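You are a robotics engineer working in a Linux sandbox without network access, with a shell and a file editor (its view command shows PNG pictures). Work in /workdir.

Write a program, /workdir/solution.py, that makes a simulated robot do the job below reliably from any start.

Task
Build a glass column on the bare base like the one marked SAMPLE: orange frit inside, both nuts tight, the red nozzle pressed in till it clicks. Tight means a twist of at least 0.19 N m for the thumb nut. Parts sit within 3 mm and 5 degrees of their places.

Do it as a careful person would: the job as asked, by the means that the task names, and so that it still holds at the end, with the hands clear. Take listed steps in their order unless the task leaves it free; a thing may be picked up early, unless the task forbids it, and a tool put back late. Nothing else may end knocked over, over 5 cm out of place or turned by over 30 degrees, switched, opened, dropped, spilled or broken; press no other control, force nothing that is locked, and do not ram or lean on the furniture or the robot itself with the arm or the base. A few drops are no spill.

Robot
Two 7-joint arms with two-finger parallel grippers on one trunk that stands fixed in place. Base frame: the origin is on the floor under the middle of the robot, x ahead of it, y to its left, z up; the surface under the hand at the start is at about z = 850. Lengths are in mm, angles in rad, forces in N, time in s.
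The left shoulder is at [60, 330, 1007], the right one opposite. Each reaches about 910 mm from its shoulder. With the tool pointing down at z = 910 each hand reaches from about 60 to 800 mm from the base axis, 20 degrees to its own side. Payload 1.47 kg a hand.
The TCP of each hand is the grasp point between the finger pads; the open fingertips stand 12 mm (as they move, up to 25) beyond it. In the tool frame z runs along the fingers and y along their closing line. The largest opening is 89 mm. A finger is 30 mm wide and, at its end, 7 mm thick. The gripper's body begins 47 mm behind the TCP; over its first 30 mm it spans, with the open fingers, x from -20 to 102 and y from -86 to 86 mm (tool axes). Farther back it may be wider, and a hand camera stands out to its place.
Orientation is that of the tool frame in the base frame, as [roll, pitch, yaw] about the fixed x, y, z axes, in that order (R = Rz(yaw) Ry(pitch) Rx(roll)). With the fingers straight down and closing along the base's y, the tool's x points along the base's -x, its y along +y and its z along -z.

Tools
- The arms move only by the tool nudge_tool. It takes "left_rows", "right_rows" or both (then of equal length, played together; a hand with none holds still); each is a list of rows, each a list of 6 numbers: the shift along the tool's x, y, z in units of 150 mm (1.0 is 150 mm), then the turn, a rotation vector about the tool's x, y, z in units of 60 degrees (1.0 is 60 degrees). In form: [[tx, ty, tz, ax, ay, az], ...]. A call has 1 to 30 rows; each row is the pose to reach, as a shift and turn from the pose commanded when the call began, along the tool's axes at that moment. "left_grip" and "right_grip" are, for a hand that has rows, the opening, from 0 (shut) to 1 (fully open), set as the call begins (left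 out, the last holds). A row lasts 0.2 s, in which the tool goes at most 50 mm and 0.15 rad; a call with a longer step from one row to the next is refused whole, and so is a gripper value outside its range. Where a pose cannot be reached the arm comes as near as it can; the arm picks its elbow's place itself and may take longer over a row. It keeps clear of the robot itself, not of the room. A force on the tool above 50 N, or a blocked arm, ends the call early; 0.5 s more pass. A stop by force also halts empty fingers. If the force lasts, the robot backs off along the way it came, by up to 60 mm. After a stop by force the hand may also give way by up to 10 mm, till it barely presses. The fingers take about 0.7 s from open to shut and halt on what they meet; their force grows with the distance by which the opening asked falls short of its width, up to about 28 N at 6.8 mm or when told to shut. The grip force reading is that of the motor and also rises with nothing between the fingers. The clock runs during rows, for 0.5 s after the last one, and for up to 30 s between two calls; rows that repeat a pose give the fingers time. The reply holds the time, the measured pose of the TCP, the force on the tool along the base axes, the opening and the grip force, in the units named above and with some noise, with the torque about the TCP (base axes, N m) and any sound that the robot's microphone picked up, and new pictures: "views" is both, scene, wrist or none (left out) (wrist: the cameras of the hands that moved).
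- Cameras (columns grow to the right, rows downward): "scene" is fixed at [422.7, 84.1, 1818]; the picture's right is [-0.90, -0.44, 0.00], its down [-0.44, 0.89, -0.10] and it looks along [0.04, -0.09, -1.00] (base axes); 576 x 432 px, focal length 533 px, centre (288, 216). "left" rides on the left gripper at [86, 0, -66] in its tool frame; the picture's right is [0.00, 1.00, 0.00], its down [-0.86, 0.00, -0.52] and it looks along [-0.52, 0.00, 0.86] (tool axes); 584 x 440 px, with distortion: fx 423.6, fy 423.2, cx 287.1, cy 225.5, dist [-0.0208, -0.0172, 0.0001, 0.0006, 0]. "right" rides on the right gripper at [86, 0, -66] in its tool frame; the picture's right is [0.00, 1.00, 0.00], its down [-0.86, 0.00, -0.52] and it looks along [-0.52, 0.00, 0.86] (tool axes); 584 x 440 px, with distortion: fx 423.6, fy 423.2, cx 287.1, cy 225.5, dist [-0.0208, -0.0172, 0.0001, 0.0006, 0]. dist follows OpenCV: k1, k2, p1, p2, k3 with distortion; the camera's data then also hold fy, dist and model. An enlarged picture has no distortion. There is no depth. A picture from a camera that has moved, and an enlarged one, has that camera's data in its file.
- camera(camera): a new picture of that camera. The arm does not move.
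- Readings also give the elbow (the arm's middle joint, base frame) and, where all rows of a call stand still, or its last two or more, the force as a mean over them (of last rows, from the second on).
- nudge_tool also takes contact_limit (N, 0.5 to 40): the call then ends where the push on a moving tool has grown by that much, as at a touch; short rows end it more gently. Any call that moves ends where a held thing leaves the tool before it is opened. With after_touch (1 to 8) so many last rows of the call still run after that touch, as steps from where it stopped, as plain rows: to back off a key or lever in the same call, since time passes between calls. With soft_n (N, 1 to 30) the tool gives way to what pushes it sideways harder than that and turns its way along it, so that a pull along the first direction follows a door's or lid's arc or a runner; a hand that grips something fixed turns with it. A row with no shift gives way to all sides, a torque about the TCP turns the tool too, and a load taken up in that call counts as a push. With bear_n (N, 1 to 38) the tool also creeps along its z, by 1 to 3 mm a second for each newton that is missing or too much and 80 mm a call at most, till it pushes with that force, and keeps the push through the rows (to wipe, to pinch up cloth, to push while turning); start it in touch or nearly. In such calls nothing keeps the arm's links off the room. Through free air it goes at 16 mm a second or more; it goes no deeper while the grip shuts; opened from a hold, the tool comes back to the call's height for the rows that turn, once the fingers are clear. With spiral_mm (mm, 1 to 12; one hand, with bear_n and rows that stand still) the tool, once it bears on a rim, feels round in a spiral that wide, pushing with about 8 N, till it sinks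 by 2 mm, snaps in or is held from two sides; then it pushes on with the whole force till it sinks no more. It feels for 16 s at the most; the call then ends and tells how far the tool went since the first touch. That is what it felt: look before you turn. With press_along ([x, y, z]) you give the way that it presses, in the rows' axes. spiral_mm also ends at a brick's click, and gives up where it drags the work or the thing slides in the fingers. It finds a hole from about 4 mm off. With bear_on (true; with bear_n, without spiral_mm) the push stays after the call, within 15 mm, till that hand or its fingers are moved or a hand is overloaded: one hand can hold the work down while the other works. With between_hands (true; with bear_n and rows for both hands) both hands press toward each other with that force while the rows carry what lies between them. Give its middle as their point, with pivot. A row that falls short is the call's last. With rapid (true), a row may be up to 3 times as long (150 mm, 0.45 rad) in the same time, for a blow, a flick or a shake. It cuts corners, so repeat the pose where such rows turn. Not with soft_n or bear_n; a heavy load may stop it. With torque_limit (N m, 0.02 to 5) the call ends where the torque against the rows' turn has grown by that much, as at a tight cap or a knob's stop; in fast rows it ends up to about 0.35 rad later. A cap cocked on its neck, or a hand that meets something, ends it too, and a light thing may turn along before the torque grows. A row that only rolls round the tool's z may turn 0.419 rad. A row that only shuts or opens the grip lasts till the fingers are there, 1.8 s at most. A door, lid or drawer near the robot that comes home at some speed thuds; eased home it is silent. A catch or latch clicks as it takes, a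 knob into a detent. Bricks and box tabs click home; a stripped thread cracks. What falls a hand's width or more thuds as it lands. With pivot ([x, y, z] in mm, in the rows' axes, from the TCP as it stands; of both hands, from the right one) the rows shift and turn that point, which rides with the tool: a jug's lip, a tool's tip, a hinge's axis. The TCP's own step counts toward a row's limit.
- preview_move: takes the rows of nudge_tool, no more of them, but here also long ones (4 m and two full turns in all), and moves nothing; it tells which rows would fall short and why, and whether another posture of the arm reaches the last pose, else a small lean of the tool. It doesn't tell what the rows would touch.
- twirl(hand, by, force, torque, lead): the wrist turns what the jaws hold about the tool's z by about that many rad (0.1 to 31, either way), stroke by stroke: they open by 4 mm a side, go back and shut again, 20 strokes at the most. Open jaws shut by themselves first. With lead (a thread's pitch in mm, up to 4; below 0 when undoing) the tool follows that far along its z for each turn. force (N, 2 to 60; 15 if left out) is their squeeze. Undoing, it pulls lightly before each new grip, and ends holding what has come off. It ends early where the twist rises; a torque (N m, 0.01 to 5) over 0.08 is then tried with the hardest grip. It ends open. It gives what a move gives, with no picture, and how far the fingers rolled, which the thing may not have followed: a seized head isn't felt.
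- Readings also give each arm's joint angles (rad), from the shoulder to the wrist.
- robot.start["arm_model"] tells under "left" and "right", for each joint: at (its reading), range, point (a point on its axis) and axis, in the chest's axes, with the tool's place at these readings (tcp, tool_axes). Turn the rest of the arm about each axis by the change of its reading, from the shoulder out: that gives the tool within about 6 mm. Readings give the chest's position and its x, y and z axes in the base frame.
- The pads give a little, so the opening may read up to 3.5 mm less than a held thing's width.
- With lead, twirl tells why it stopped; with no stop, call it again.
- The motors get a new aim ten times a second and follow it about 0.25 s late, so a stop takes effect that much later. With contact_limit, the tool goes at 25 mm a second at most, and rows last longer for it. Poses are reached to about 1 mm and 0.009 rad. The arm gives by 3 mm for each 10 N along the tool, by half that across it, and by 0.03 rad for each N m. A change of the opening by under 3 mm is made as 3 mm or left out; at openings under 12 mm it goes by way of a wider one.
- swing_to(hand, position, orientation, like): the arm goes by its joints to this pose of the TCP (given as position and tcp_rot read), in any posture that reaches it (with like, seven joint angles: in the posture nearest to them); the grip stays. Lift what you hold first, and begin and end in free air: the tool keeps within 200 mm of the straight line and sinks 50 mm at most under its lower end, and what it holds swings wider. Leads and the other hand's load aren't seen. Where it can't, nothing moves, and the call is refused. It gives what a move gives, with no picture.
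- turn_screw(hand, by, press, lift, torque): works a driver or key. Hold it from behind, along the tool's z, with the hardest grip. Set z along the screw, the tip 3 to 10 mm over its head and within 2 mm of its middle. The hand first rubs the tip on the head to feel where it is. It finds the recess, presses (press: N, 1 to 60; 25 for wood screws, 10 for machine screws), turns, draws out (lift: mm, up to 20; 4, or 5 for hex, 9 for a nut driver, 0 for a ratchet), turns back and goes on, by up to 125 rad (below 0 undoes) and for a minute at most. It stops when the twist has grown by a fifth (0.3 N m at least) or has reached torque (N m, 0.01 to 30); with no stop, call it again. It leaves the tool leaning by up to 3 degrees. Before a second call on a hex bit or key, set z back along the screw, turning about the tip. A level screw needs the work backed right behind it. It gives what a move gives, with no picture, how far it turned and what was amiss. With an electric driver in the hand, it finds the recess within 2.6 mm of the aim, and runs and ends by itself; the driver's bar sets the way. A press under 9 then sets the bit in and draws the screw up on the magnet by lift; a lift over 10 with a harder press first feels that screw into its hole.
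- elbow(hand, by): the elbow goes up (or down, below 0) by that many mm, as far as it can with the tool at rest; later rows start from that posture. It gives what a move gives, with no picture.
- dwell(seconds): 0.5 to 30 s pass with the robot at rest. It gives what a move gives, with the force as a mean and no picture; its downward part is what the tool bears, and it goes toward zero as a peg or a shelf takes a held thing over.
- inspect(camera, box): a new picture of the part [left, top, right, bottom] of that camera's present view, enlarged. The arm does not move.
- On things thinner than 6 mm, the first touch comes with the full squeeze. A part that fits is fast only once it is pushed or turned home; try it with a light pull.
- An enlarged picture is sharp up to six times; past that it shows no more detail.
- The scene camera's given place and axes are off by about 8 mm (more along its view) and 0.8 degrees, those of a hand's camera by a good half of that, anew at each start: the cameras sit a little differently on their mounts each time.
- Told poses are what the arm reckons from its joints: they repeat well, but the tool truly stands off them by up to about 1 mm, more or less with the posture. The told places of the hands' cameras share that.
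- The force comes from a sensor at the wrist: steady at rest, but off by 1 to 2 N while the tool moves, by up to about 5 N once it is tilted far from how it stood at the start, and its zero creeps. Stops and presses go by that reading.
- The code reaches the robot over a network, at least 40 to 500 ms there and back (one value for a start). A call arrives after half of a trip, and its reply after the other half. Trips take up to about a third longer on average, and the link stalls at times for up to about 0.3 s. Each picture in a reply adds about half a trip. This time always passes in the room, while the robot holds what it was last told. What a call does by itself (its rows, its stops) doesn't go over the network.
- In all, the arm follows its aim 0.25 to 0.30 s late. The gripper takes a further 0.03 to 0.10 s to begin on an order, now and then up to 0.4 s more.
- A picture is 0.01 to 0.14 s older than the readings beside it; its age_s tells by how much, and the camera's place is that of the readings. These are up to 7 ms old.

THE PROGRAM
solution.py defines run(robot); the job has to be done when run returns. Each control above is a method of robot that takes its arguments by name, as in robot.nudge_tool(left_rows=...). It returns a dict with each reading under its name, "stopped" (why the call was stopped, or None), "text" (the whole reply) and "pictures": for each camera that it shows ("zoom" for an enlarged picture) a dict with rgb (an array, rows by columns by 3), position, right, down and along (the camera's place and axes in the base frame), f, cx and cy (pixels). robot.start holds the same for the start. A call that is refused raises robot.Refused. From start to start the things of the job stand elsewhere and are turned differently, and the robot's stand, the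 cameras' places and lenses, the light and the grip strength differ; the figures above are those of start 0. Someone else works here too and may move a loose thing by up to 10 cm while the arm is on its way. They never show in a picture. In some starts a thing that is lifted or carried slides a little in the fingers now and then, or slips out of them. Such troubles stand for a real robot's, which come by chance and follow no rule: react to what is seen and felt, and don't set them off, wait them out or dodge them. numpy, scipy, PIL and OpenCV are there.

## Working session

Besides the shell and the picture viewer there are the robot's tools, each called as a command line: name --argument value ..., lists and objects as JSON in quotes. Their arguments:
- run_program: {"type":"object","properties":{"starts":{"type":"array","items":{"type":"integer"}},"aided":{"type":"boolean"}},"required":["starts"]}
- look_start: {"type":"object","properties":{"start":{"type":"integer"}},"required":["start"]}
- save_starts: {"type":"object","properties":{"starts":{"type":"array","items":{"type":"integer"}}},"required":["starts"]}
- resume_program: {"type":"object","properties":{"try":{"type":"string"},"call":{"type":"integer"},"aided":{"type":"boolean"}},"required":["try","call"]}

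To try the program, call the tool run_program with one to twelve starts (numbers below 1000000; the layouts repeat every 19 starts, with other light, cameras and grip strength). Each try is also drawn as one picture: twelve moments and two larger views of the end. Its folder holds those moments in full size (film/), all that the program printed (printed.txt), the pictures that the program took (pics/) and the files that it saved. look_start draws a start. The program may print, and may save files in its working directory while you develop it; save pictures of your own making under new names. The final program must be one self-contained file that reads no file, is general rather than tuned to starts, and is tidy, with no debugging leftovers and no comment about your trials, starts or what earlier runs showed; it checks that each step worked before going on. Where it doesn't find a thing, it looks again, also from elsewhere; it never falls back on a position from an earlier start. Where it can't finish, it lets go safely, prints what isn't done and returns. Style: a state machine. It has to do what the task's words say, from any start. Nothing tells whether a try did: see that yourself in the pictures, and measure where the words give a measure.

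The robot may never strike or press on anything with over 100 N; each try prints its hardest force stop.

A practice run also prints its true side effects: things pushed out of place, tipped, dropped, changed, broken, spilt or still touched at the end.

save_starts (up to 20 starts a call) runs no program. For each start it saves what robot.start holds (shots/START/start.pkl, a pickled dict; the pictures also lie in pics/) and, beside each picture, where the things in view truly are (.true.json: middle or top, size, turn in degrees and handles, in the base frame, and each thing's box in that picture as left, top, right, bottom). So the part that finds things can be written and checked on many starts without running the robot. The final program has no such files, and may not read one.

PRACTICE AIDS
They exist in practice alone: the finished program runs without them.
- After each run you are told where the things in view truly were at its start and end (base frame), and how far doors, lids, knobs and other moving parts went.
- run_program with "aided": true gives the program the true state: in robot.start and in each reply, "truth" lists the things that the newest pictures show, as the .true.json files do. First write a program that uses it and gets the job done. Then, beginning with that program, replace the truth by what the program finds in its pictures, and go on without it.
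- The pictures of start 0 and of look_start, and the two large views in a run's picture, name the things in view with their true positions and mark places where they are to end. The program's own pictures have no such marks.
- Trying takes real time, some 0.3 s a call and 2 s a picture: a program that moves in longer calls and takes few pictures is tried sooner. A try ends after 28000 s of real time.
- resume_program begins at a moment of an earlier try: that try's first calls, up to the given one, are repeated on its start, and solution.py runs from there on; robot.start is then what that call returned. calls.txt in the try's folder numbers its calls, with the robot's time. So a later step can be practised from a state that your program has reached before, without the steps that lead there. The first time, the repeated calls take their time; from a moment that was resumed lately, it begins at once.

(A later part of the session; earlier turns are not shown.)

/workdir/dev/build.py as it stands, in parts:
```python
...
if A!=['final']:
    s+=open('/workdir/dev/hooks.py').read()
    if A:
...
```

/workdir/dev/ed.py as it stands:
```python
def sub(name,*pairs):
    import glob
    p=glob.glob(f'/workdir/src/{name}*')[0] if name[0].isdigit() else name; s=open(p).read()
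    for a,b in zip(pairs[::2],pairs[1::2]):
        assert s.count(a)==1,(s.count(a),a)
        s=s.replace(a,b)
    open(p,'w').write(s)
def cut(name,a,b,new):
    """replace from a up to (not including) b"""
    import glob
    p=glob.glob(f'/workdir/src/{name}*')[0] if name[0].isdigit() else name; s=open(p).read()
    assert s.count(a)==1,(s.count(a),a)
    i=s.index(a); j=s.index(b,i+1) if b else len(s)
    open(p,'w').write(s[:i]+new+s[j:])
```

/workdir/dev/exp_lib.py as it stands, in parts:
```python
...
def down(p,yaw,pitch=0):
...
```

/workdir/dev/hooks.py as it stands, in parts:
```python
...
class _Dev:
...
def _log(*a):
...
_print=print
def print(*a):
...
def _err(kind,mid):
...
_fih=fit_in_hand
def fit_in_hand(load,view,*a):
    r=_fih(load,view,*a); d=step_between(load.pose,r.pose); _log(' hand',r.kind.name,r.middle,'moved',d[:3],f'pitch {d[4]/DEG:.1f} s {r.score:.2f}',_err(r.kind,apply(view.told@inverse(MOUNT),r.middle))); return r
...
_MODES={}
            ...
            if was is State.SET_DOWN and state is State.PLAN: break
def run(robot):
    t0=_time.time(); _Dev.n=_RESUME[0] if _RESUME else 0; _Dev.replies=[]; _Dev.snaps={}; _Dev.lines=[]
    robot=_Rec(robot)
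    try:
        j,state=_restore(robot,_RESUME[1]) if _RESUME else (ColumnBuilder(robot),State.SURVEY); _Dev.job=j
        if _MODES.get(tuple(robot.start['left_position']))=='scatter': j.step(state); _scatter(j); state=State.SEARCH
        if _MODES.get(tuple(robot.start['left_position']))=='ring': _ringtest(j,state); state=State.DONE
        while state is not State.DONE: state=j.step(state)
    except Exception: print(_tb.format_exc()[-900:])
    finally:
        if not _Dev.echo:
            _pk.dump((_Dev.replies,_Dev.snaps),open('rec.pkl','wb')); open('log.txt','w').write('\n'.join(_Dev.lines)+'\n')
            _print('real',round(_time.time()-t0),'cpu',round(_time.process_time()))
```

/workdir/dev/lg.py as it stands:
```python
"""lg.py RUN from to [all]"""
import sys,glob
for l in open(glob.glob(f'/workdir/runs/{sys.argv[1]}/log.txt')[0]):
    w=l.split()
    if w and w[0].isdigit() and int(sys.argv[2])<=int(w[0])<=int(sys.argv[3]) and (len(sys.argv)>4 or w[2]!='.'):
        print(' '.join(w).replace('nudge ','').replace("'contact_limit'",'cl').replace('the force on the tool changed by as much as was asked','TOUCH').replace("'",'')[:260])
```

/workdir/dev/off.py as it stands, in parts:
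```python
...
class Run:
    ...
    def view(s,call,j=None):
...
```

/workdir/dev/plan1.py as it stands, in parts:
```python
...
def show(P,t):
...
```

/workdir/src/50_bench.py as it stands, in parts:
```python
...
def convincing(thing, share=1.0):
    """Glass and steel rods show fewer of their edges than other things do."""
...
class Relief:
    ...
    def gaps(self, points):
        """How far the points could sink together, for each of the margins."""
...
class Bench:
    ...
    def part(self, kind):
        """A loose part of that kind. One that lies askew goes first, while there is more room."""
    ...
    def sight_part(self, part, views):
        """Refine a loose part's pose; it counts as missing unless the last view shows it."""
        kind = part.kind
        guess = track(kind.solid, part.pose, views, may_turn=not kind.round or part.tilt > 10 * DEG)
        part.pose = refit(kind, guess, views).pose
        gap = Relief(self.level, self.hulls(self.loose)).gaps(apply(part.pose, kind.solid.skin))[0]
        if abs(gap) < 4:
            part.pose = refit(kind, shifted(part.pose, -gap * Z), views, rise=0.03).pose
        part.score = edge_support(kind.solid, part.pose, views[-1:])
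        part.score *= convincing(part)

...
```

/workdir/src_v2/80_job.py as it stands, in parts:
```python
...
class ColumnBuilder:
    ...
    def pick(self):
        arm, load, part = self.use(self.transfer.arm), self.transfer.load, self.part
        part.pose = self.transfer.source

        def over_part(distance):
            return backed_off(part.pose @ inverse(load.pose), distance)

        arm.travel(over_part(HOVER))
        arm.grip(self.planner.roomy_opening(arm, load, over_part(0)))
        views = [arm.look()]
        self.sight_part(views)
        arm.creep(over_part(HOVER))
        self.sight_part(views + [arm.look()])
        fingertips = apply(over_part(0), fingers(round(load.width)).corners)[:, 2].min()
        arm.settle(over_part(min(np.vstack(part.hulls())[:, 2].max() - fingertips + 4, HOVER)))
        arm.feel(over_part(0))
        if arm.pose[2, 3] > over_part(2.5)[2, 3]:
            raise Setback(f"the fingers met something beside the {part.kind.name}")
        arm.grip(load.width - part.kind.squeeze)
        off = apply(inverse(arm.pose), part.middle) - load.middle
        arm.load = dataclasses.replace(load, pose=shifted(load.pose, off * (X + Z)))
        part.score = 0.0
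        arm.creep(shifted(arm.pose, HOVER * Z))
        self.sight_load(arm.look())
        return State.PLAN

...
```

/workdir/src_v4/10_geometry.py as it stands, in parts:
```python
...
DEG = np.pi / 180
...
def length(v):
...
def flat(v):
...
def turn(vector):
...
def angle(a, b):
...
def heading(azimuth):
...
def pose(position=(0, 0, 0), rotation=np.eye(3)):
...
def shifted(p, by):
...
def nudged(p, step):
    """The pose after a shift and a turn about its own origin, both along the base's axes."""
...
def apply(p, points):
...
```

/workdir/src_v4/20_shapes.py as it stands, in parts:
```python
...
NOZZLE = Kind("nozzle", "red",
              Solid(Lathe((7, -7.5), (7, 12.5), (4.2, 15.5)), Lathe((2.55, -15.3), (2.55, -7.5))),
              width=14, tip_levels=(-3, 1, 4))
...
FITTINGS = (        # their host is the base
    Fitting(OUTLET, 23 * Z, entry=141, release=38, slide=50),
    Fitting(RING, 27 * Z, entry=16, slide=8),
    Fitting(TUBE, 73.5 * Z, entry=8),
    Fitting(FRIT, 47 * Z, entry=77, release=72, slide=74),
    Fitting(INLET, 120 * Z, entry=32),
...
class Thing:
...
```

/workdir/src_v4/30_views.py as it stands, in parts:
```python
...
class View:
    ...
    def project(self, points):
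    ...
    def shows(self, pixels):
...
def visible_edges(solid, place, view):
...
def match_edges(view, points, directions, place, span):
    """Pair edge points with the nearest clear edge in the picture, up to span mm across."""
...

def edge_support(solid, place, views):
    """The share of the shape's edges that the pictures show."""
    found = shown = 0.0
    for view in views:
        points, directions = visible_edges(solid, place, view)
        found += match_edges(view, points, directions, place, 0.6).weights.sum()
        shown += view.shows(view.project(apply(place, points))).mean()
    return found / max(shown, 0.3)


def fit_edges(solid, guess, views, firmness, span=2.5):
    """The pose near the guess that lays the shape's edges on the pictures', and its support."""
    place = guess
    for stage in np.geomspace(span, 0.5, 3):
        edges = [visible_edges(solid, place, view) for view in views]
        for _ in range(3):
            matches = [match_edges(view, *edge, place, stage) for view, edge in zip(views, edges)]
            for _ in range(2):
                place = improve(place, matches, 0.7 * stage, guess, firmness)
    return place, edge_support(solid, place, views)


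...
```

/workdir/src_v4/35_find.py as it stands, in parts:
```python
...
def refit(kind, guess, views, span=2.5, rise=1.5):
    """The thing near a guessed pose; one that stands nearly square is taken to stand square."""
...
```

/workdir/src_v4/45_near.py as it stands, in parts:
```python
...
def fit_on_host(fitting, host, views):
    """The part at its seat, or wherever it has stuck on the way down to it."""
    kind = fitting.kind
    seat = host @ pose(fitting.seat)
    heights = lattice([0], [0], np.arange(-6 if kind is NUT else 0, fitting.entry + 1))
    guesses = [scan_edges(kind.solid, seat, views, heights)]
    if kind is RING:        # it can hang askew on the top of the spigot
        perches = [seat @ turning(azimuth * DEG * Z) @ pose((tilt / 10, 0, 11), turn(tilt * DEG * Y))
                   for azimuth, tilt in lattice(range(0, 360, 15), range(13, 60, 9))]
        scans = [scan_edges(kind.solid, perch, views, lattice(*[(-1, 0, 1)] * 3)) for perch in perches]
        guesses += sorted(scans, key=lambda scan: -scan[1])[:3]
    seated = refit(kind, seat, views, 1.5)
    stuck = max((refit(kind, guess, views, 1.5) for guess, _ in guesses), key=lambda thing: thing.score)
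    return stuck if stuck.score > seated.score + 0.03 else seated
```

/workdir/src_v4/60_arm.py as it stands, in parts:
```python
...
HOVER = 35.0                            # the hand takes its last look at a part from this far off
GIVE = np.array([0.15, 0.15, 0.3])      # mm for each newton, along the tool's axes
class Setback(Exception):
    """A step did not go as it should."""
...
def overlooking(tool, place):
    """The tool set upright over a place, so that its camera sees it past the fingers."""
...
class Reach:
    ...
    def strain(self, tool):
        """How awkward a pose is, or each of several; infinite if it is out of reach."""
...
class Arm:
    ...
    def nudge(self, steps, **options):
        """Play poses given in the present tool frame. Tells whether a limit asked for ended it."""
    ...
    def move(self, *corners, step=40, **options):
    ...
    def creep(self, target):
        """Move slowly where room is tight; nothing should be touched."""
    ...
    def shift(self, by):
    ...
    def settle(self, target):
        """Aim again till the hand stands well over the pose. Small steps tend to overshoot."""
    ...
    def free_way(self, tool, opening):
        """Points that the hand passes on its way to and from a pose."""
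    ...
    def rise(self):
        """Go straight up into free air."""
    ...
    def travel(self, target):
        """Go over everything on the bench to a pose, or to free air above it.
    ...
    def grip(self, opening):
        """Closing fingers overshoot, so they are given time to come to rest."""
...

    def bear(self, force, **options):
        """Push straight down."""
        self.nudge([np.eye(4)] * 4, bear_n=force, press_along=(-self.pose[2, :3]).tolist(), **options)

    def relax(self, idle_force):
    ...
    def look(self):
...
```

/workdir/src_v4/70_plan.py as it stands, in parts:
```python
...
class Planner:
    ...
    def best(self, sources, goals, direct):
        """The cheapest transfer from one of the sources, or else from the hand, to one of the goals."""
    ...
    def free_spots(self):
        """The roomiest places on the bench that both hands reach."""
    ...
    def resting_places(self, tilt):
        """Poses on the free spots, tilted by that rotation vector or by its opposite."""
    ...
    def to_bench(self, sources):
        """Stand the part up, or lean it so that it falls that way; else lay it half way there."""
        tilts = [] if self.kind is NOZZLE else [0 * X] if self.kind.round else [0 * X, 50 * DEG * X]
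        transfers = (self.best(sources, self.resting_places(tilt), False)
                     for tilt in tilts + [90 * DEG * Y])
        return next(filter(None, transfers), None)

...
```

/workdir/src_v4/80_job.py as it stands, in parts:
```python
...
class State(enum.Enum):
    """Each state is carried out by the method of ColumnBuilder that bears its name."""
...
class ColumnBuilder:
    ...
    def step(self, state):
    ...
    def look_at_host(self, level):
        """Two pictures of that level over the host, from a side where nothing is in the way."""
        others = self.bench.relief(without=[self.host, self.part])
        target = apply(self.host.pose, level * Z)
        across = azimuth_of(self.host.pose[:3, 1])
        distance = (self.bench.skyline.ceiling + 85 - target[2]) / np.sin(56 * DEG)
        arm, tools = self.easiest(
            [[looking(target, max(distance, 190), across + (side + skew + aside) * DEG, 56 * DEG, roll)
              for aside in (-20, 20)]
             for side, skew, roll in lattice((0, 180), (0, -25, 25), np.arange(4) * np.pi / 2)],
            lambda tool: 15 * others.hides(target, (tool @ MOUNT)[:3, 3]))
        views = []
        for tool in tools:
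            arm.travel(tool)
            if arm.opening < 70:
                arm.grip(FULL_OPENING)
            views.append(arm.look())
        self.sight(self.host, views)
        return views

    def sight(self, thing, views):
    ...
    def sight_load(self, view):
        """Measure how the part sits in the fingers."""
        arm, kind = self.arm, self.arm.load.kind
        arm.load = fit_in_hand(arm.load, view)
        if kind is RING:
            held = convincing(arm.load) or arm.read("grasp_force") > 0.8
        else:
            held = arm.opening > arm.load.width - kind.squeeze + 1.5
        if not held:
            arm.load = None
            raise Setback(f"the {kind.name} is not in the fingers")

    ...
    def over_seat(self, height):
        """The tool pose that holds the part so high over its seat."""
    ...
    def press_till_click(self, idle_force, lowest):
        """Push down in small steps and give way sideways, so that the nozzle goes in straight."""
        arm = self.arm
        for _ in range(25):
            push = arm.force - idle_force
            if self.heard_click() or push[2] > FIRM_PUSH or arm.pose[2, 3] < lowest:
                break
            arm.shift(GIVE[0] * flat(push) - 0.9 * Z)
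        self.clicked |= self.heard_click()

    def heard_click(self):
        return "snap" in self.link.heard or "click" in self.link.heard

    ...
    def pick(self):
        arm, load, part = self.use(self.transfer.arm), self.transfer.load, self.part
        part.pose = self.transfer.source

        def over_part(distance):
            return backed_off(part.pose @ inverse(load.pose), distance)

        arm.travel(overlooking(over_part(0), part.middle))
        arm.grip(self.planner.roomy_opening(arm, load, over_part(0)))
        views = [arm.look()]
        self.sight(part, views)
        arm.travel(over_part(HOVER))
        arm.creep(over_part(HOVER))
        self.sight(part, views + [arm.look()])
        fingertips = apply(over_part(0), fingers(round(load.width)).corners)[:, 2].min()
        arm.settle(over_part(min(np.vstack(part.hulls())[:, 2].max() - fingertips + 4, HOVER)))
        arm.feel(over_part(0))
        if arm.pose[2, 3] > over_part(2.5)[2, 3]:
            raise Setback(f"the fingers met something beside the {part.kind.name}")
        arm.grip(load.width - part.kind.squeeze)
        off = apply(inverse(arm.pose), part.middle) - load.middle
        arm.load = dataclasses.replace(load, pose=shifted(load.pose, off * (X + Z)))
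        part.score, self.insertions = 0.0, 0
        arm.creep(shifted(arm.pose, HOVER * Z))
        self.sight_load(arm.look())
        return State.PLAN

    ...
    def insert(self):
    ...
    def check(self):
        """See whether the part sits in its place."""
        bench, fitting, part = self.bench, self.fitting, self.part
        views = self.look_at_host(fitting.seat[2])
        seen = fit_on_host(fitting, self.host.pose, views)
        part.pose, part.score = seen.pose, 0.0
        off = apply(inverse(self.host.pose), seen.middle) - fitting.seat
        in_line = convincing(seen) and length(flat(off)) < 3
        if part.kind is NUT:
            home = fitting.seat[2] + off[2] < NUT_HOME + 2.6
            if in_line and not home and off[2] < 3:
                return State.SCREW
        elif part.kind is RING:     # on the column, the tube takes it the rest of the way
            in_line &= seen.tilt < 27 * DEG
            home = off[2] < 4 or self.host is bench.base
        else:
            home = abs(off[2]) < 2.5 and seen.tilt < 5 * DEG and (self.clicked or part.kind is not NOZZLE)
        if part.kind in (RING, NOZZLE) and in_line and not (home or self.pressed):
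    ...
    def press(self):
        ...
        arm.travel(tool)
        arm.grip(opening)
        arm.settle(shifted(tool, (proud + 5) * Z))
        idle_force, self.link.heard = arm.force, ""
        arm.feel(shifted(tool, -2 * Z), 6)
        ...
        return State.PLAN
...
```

```bash
cd /workdir; python3 dev/lg.py 031_start48 900 918 a | cut -c1-190; python3 dev/lg.py 031_start48 728 738 a | cut -c1-190
```

```text
900 2040 . l 2 p [511.0, -73.2, 1036.7] F [-3.8, 1.5, 17.2] Mz 0.02 w 13.6 17.6
901 2042 . l 2 p [511.3, -73.2, 1036.0] F [-3.9, 1.6, 17.8] Mz 0.02 w 13.6 17.8
902 2043 . l 2 p [511.4, -73.1, 1035.5] F [-3.9, 1.6, 18.1] Mz 0.02 w 13.6 17.7
903 2044 . l 2 p [511.4, -73.1, 1035.0] F [-3.9, 1.5, 18.2] Mz 0.02 w 13.6 17.5
904 2045 . l 2 p [511.3, -72.9, 1034.3] F [-3.9, 1.7, 18.6] Mz 0.03 w 13.6 17.1
905 2047 . l 2 p [511.3, -73.0, 1033.4] F [-3.9, 1.6, 18.9] Mz 0.02 w 13.6 17.4
906 2048 . l 2 p [511.3, -73.0, 1032.9] F [-4.0, 1.5, 19.3] Mz 0.03 w 13.6 17.5
907 2049 . l 2 p [511.3, -72.9, 1032.4] F [-4.0, 1.6, 19.6] Mz 0.03 w 13.6 17.6
908 2051 . l 2 p [511.0, -72.9, 1031.4] F [-4.1, 1.9, 20.1] Mz 0.03 w 13.6 17.6
909 2052 . l 2 p [511.3, -73.1, 1030.5] F [-4.3, 2.1, 20.4] Mz 0.03 w 13.6 17.2
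910 2053 . l 2 p [511.3, -73.1, 1030.1] F [-4.6, 2.2, 20.9] Mz 0.03 w 13.6 17.6
910 2053 !! INSERT: the nozzle does not go onto its seat
910 2053 RECOVER 7
911 2055 . l 4 p [511.1, -71.9, 1056.2] F [-2.1, 0.1, -0.6] Mz 0.01 w 13.6 18.0
911 2055 !! RECOVER: the left hand fell short of a pose
911 2055 FINISH 7
912 2056 . l 2 p [511.0, -71.8, 1071.6] F [-1.8, 0.2, -0.3] Mz 0.01 w 13.6 17.6
913 2060 . l 17 p [551.3, 238.9, 1138.2] F [-1.7, 0.3, -0.3] Mz 0.0 w 13.6 17.5
914 2062 . swing l 0 p [551.6, 237.6, 1139.7] F [-1.9, 0.3, -0.3] Mz 0.01 w 13.6 17.2
915 2066 . l 14 p [420.9, 470.6, 1167.2] F [-2.3, 0.2, -0.6] Mz 0.02 w 13.6 17.4
916 2067 . swing l 0 p [418.6, 468.3, 1167.6] F [-1.9, 0.3, -0.4] Mz 0.0 w 13.6 17.6
917 2071 . l 13 p [220.4, 551.6, 1151.0] F [-2.1, 0.2, -0.4] Mz 0.01 w 13.6 17.8
918 2072 . swing l 0 p [219.9, 550.2, 1151.7] F [-2.1, 0.3, -0.3] Mz 0.01 w 13.6 17.3
918 2072 !! Not done: nozzle not fitted.
728 1732 . l 1 {views: wrist} p [544.8, -42.1, 1062.3] F [-1.9, 0.3, 0.1] Mz 0.0 w 13.6 17.7
729 1734 . l 5 p [481.6, -104.6, 1061.1] F [-1.7, 0.4, -0.2] Mz 0.01 w 13.6 17.4
730 1735 . swing l 0 p [481.3, -106.2, 1062.1] F [-1.8, 0.3, 0.1] Mz 0.01 w 13.6 17.3
731 1736 . l 1 {views: wrist} p [481.3, -106.0, 1062.1] F [-1.7, 0.4, 0.1] Mz 0.01 w 13.6 17.5
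731 1736 hand nozzle [ 0.1 -0.1 21.1] moved [-0. -0. -0.1] pitch -0.2 s 0.49 err [-0.7 -1.7 -0.4] ttilt 1
731 1736 base 2 base [511.8 -74.2 855.7] tilt 0.0 s 0.33 yaw -150.2 err [-0.2 -1.2 -1.3] ttilt 0
732 1739 . l 5 p [511.9, -72.5, 1060.8] F [-1.8, 0.5, 0.0] Mz 0.02 w 13.6 17.8
733 1740 . swing l 0 p [511.0, -74.2, 1061.1] F [-2.0, 0.3, 0.0] Mz 0.0 w 13.6 17.2
734 1742 . l 3 {cl: 5} p [512.1, -72.1, 1033.8] F [-2.0, 0.4, 0.2] Mz 0.01 w 13.6 17.3
735 1743 . l 1 {views: wrist} p [512.1, -72.3, 1033.9] F [-1.9, 0.4, 0.1] Mz 0.01 w 13.6 17.4
735 1743 hand nozzle [ 0.1 -0. 21.1] moved [-0. 0. 0.] pitch -0.4 s 0.47 err [-0.8 -2.2 -0.3] ttilt 1
735 1743 base 3 base [511.5 -74.1 855.7] tilt 0.0 s 0.36 yaw -150.2 err [-0.5 -1.1 -1.3] ttilt 0
736 1745 . l 1 {cl: 5} p [511.4, -72.2, 1032.2] F [-1.7, 0.4, 0.4] Mz 0.01 w 13.6 17.3 row 1 (left hand): TOUCH
736 1745 !! INSERT: the left hand was stopped in row 1 (left hand): TOUCH; the commanded pose now lies on the rows line, as far along as the tool got
736 1745 RECOVER 7
737 1746 . l 3 p [511.5, -72.0, 1060.6] F [-1.8, 0.4, -0.1] Mz 0.01 w 13.6 18.1
738 1748 . l 1 {views: wrist} p [511.6, -71.9, 1060.4] F [-1.8, 0.4, 0.0] Mz 0.01 w 13.6 17.8
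738 1748 hand nozzle [-0.3 0.1 23.5] moved [-0.5 0.1 2.4] pitch 0.3 s 0.52 err [-1.6 -1.6 -0.5] ttilt 1
738 1748 PLAN 7
738 1748 plan left nozzle direct pitch 1 [-0.3 0.1 23.5]
738 1748 INSERT 7
```

```bash
cd /workdir; cat > /tmp/e.py <<'E'
import sys; sys.path.insert(0,'/workdir/dev')
from ed import *
cut('30','def edge_support','def fit_edges','''def edge_counts(solid, place, view):
    """How many of the shape's edge points are found, are in the picture, and face the camera."""
    points, directions = visible_edges(solid, place, view)
    found = match_edges(view, points, directions, place, 0.6).weights.sum()
    return len(points) * np.array([found, view.shows(view.project(apply(place, points))).mean(), 1])


def edge_support(solid, place, views):
    """The share of the shape's edges that the pictures show."""
    counts = np.reshape([edge_counts(solid, place, view) for view in views], (-1, 3))
    found, shown, _ = (counts / counts[:, 2:]).sum(0)
    return found / max(shown, 0.3)


''')
sub('45','def fit_in_hand','''def right_way_up(kind, place, views):
    """The pose, or else the one upside down: the main piece of a part looks the same in both."""
    def evidence(place):
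        return sum(edge_counts(kind.solid, place, view) @ (1, -0.3, 0) for view in views) / len(views)

    over = place @ pose(2 * kind.solid.pieces[0].corners.mean(0), turn(np.pi * X))
    over = refit(kind, over, views).pose
    return over if not kind.reversible and evidence(over) > evidence(place) + 4 else place


def fit_in_hand''',
'''    return stuck if stuck.score > seated.score + 0.03 else seated
''','''    seen = stuck if stuck.score > seated.score + 0.03 else seated
    return Thing(kind, right_way_up(kind, seen.pose, views), seen.score)
''')
sub('50','part.pose = refit(kind, guess, views).pose','part.pose = right_way_up(kind, refit(kind, guess, views).pose, views)')
sub('20','release=38, slide=50','release=38, slide=75')
sub('70','''        tilts = [] if self.kind is NOZZLE else [0 * X] if self.kind.round else [0 * X, 50 * DEG * X]
        transfers = (self.best(sources, self.resting_places(tilt), False)
                     for tilt in tilts + [90 * DEG * Y])
''','''        tilts = [0 * X, 90 * DEG * Y] if self.kind.round else [0 * X, 50 * DEG * X, 90 * DEG * Y]
        if self.kind is NOZZLE:     # it hardly stands on its stem
            tilts.reverse()
        transfers = (self.best(sources, self.resting_places(tilt), False) for tilt in tilts)
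''')
sub('60','''    def bear(self, force, **options):
        """Push straight down."""
        self.nudge([np.eye(4)] * 4, bear_n=force, press_along=(-self.pose[2, :3]).tolist(), **options)
''','''    def bear(self, force, shifts=(0 * X,) * 4, **options):
        """Push straight down, at rest or while going through some shifts."""
        self.nudge([pose(shift @ self.pose[:3, :3]) for shift in shifts],
                   bear_n=force, press_along=(-self.pose[2, :3]).tolist(), **options)
''')
sub('80','held = arm.opening > arm.load.width - kind.squeeze + 1.5','held = arm.opening > arm.load.width - 3.5',
'''        """Push down in small steps and give way sideways, so that the nozzle goes in straight."""
''','''        """Push down in small steps, giving way sideways. Rock a nozzle that has stuck askew."""
''',
'''            arm.shift(GIVE[0] * flat(push) - 0.9 * Z)
''','''            arm.shift(GIVE[0] * flat(push) - 0.9 * Z)
        for radius in (2, 3.5):
            if not self.heard_click() and arm.pose[2, 3] > lowest:
                arm.bear(18, [radius * min(row, 29 - row, 6) / 6 * heading(row / 2) for row in range(30)])
''',
'''        arm.travel(tool)
        arm.grip(opening)
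        arm.settle(shifted(tool, (proud''','''        arm.grip(opening)
        arm.travel(shifted(tool, (proud + 15) * Z))
        arm.settle(shifted(tool, (proud''',
'''        self.sight(part, views)
        arm.travel(over_part(HOVER))
        arm.creep(over_part(HOVER))
        self.sight(part, views + [arm.look()])
''','''        sight_part(views)
        arm.travel(over_part(HOVER))
        arm.creep(over_part(HOVER))
        sight_part(views + [arm.look()])
''',
'''        arm.travel(overlooking(over_part(0), part.middle))
''','''        def sight_part(views):
            self.sight(part, views)
            if angle(part.pose[:3, 2], self.transfer.source[:3, 2]) > 20 * DEG:
                raise Setback(f"the {part.kind.name} lies otherwise than it seemed")

        arm.travel(overlooking(over_part(0), part.middle))
''',
'in_line = convincing(seen) and length(flat(off)) < 3','in_line = convincing(seen) and length(flat(off)) < 3 and seen.tilt < 27 * DEG',
'''            in_line &= seen.tilt < 27 * DEG
''','')
sub('/workdir/dev/hooks.py','def run(robot):','''def _quick(j,state,wob):
    rng=np.random.default_rng(int(j.link.reply['left_position'][0]*10)); b=j.bench; ptc=ColumnBuilder.press_till_click; bear=Arm.bear; n=[0]
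    def p(self,*a):
        if not n[0]:
            d=3*heading(rng.uniform(0,7)); _print('spiral end',self.arm.pose[:3,3]-self.over_seat(0)[:3,3],'to',d@self.arm.pose[:3,:3]); self.arm.bear(6); self.arm.shift(flat(self.over_seat(0)[:3,3]+d-self.arm.pose[:3,3]))
            if not wob: Arm.bear=lambda *a,**k:None
        n[0]+=1; c=_Dev.n; ptc(self,*a); Arm.bear=bear; _print('press',c,_Dev.n,'held' if self.holding else 'tips',self.clicked)
    ColumnBuilder.press_till_click=p
    while len(b.fitted)<8 and state is not State.DONE:
        if len(b.fitted)==3: b.fitted.append(FITTINGS[3])
        if len(b.fitted)==5: b.fitted+=FITTINGS[5:7]; j.nuts_tight=True
        state=j.step(state)
    b.fitted=b.fitted[:5]; return state
def _drops(j,order):
    rng=np.random.default_rng(int(j.link.reply['left_position'][0]*10)); b=j.bench
    for f in order:
        Bench.next_fitting=lambda s:FITTINGS[f]
        for k in range(4):
            state=State.SEARCH if k else State.PLAN; j.attempts=4 if k else 0; b.mishaps=[]; out=[]; c=_Dev.n
            while state not in (State.INSERT,State.FINISH):
                was=state; state=j.step(state)
                if was is not State.PLAN: out.append(was.name[:3]+('!' if state is State.RECOVER else ''))
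            if k: _print(c,FITTINGS[f].kind.name,*out,'FAIL' if state is State.FINISH else f'{Thing(j.part.kind,j.arm.pose@j.arm.load.pose).tilt/DEG:.0f}',_err(j.part.kind,apply(j.arm.pose,j.arm.load.middle)) if j.arm.load else '')
            if state is State.FINISH: j.arm.load=None; break
            a=j.arm; P=j.planner
            if k==3:
                j.transfer=P.to_bench([])
                if j.transfer: j.step(State.SET_DOWN)
                if not a.load: break
            spot=P.free_spots[0]; T=pose(spot+a.pose[:3,3]-apply(a.pose,a.load.middle),a.pose[:3,:3])
            try:
                for _ in range(999):
                    G=nudged(T,np.r_[0,0,rng.uniform(90,140),rng.uniform(40,90)*DEG*heading(rng.uniform(0,7))])
                    if a.reach.strain(shifted(G,90*Z))<9 and b.skyline.gaps(a.free_way(G,89))[-1]>8: break
                a.travel(G); a.move(G,step=12); a.load=None; a.grip(80); _log(' dropped',j.part.kind.name)
            except Setback as e: print('drop',e); a.load=None; a.grip(80)
            a.rise()
def run(robot):''',
'''        while state is not State.DONE: state=j.step(state)
    except''','''        m=_MODES.get(tuple(robot.start['left_position']),'')
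        if m[:5]=='quick':
            state=_quick(j,state,m=='quick')
            if state is not State.DONE: _drops(j,[5,3,5]); state=State.DONE
        if m[:4]=='drop': j.step(state); _drops(j,[int(c) for c in m[4:]]); state=State.DONE
        while state is not State.DONE: state=j.step(state)
    except''')
E
python3 /tmp/e.py; ls shots | tr '\n' ' '; python3 dev/build.py cap=1500 quick=1,3,6,9 quickb=4,13,14 drop40=7,11 drop04=16 drop75=12,18
```

```text
0 1 10 11 12 13 14 15 16 17 18 19 2 3 4 5 6 7 8 9 
```

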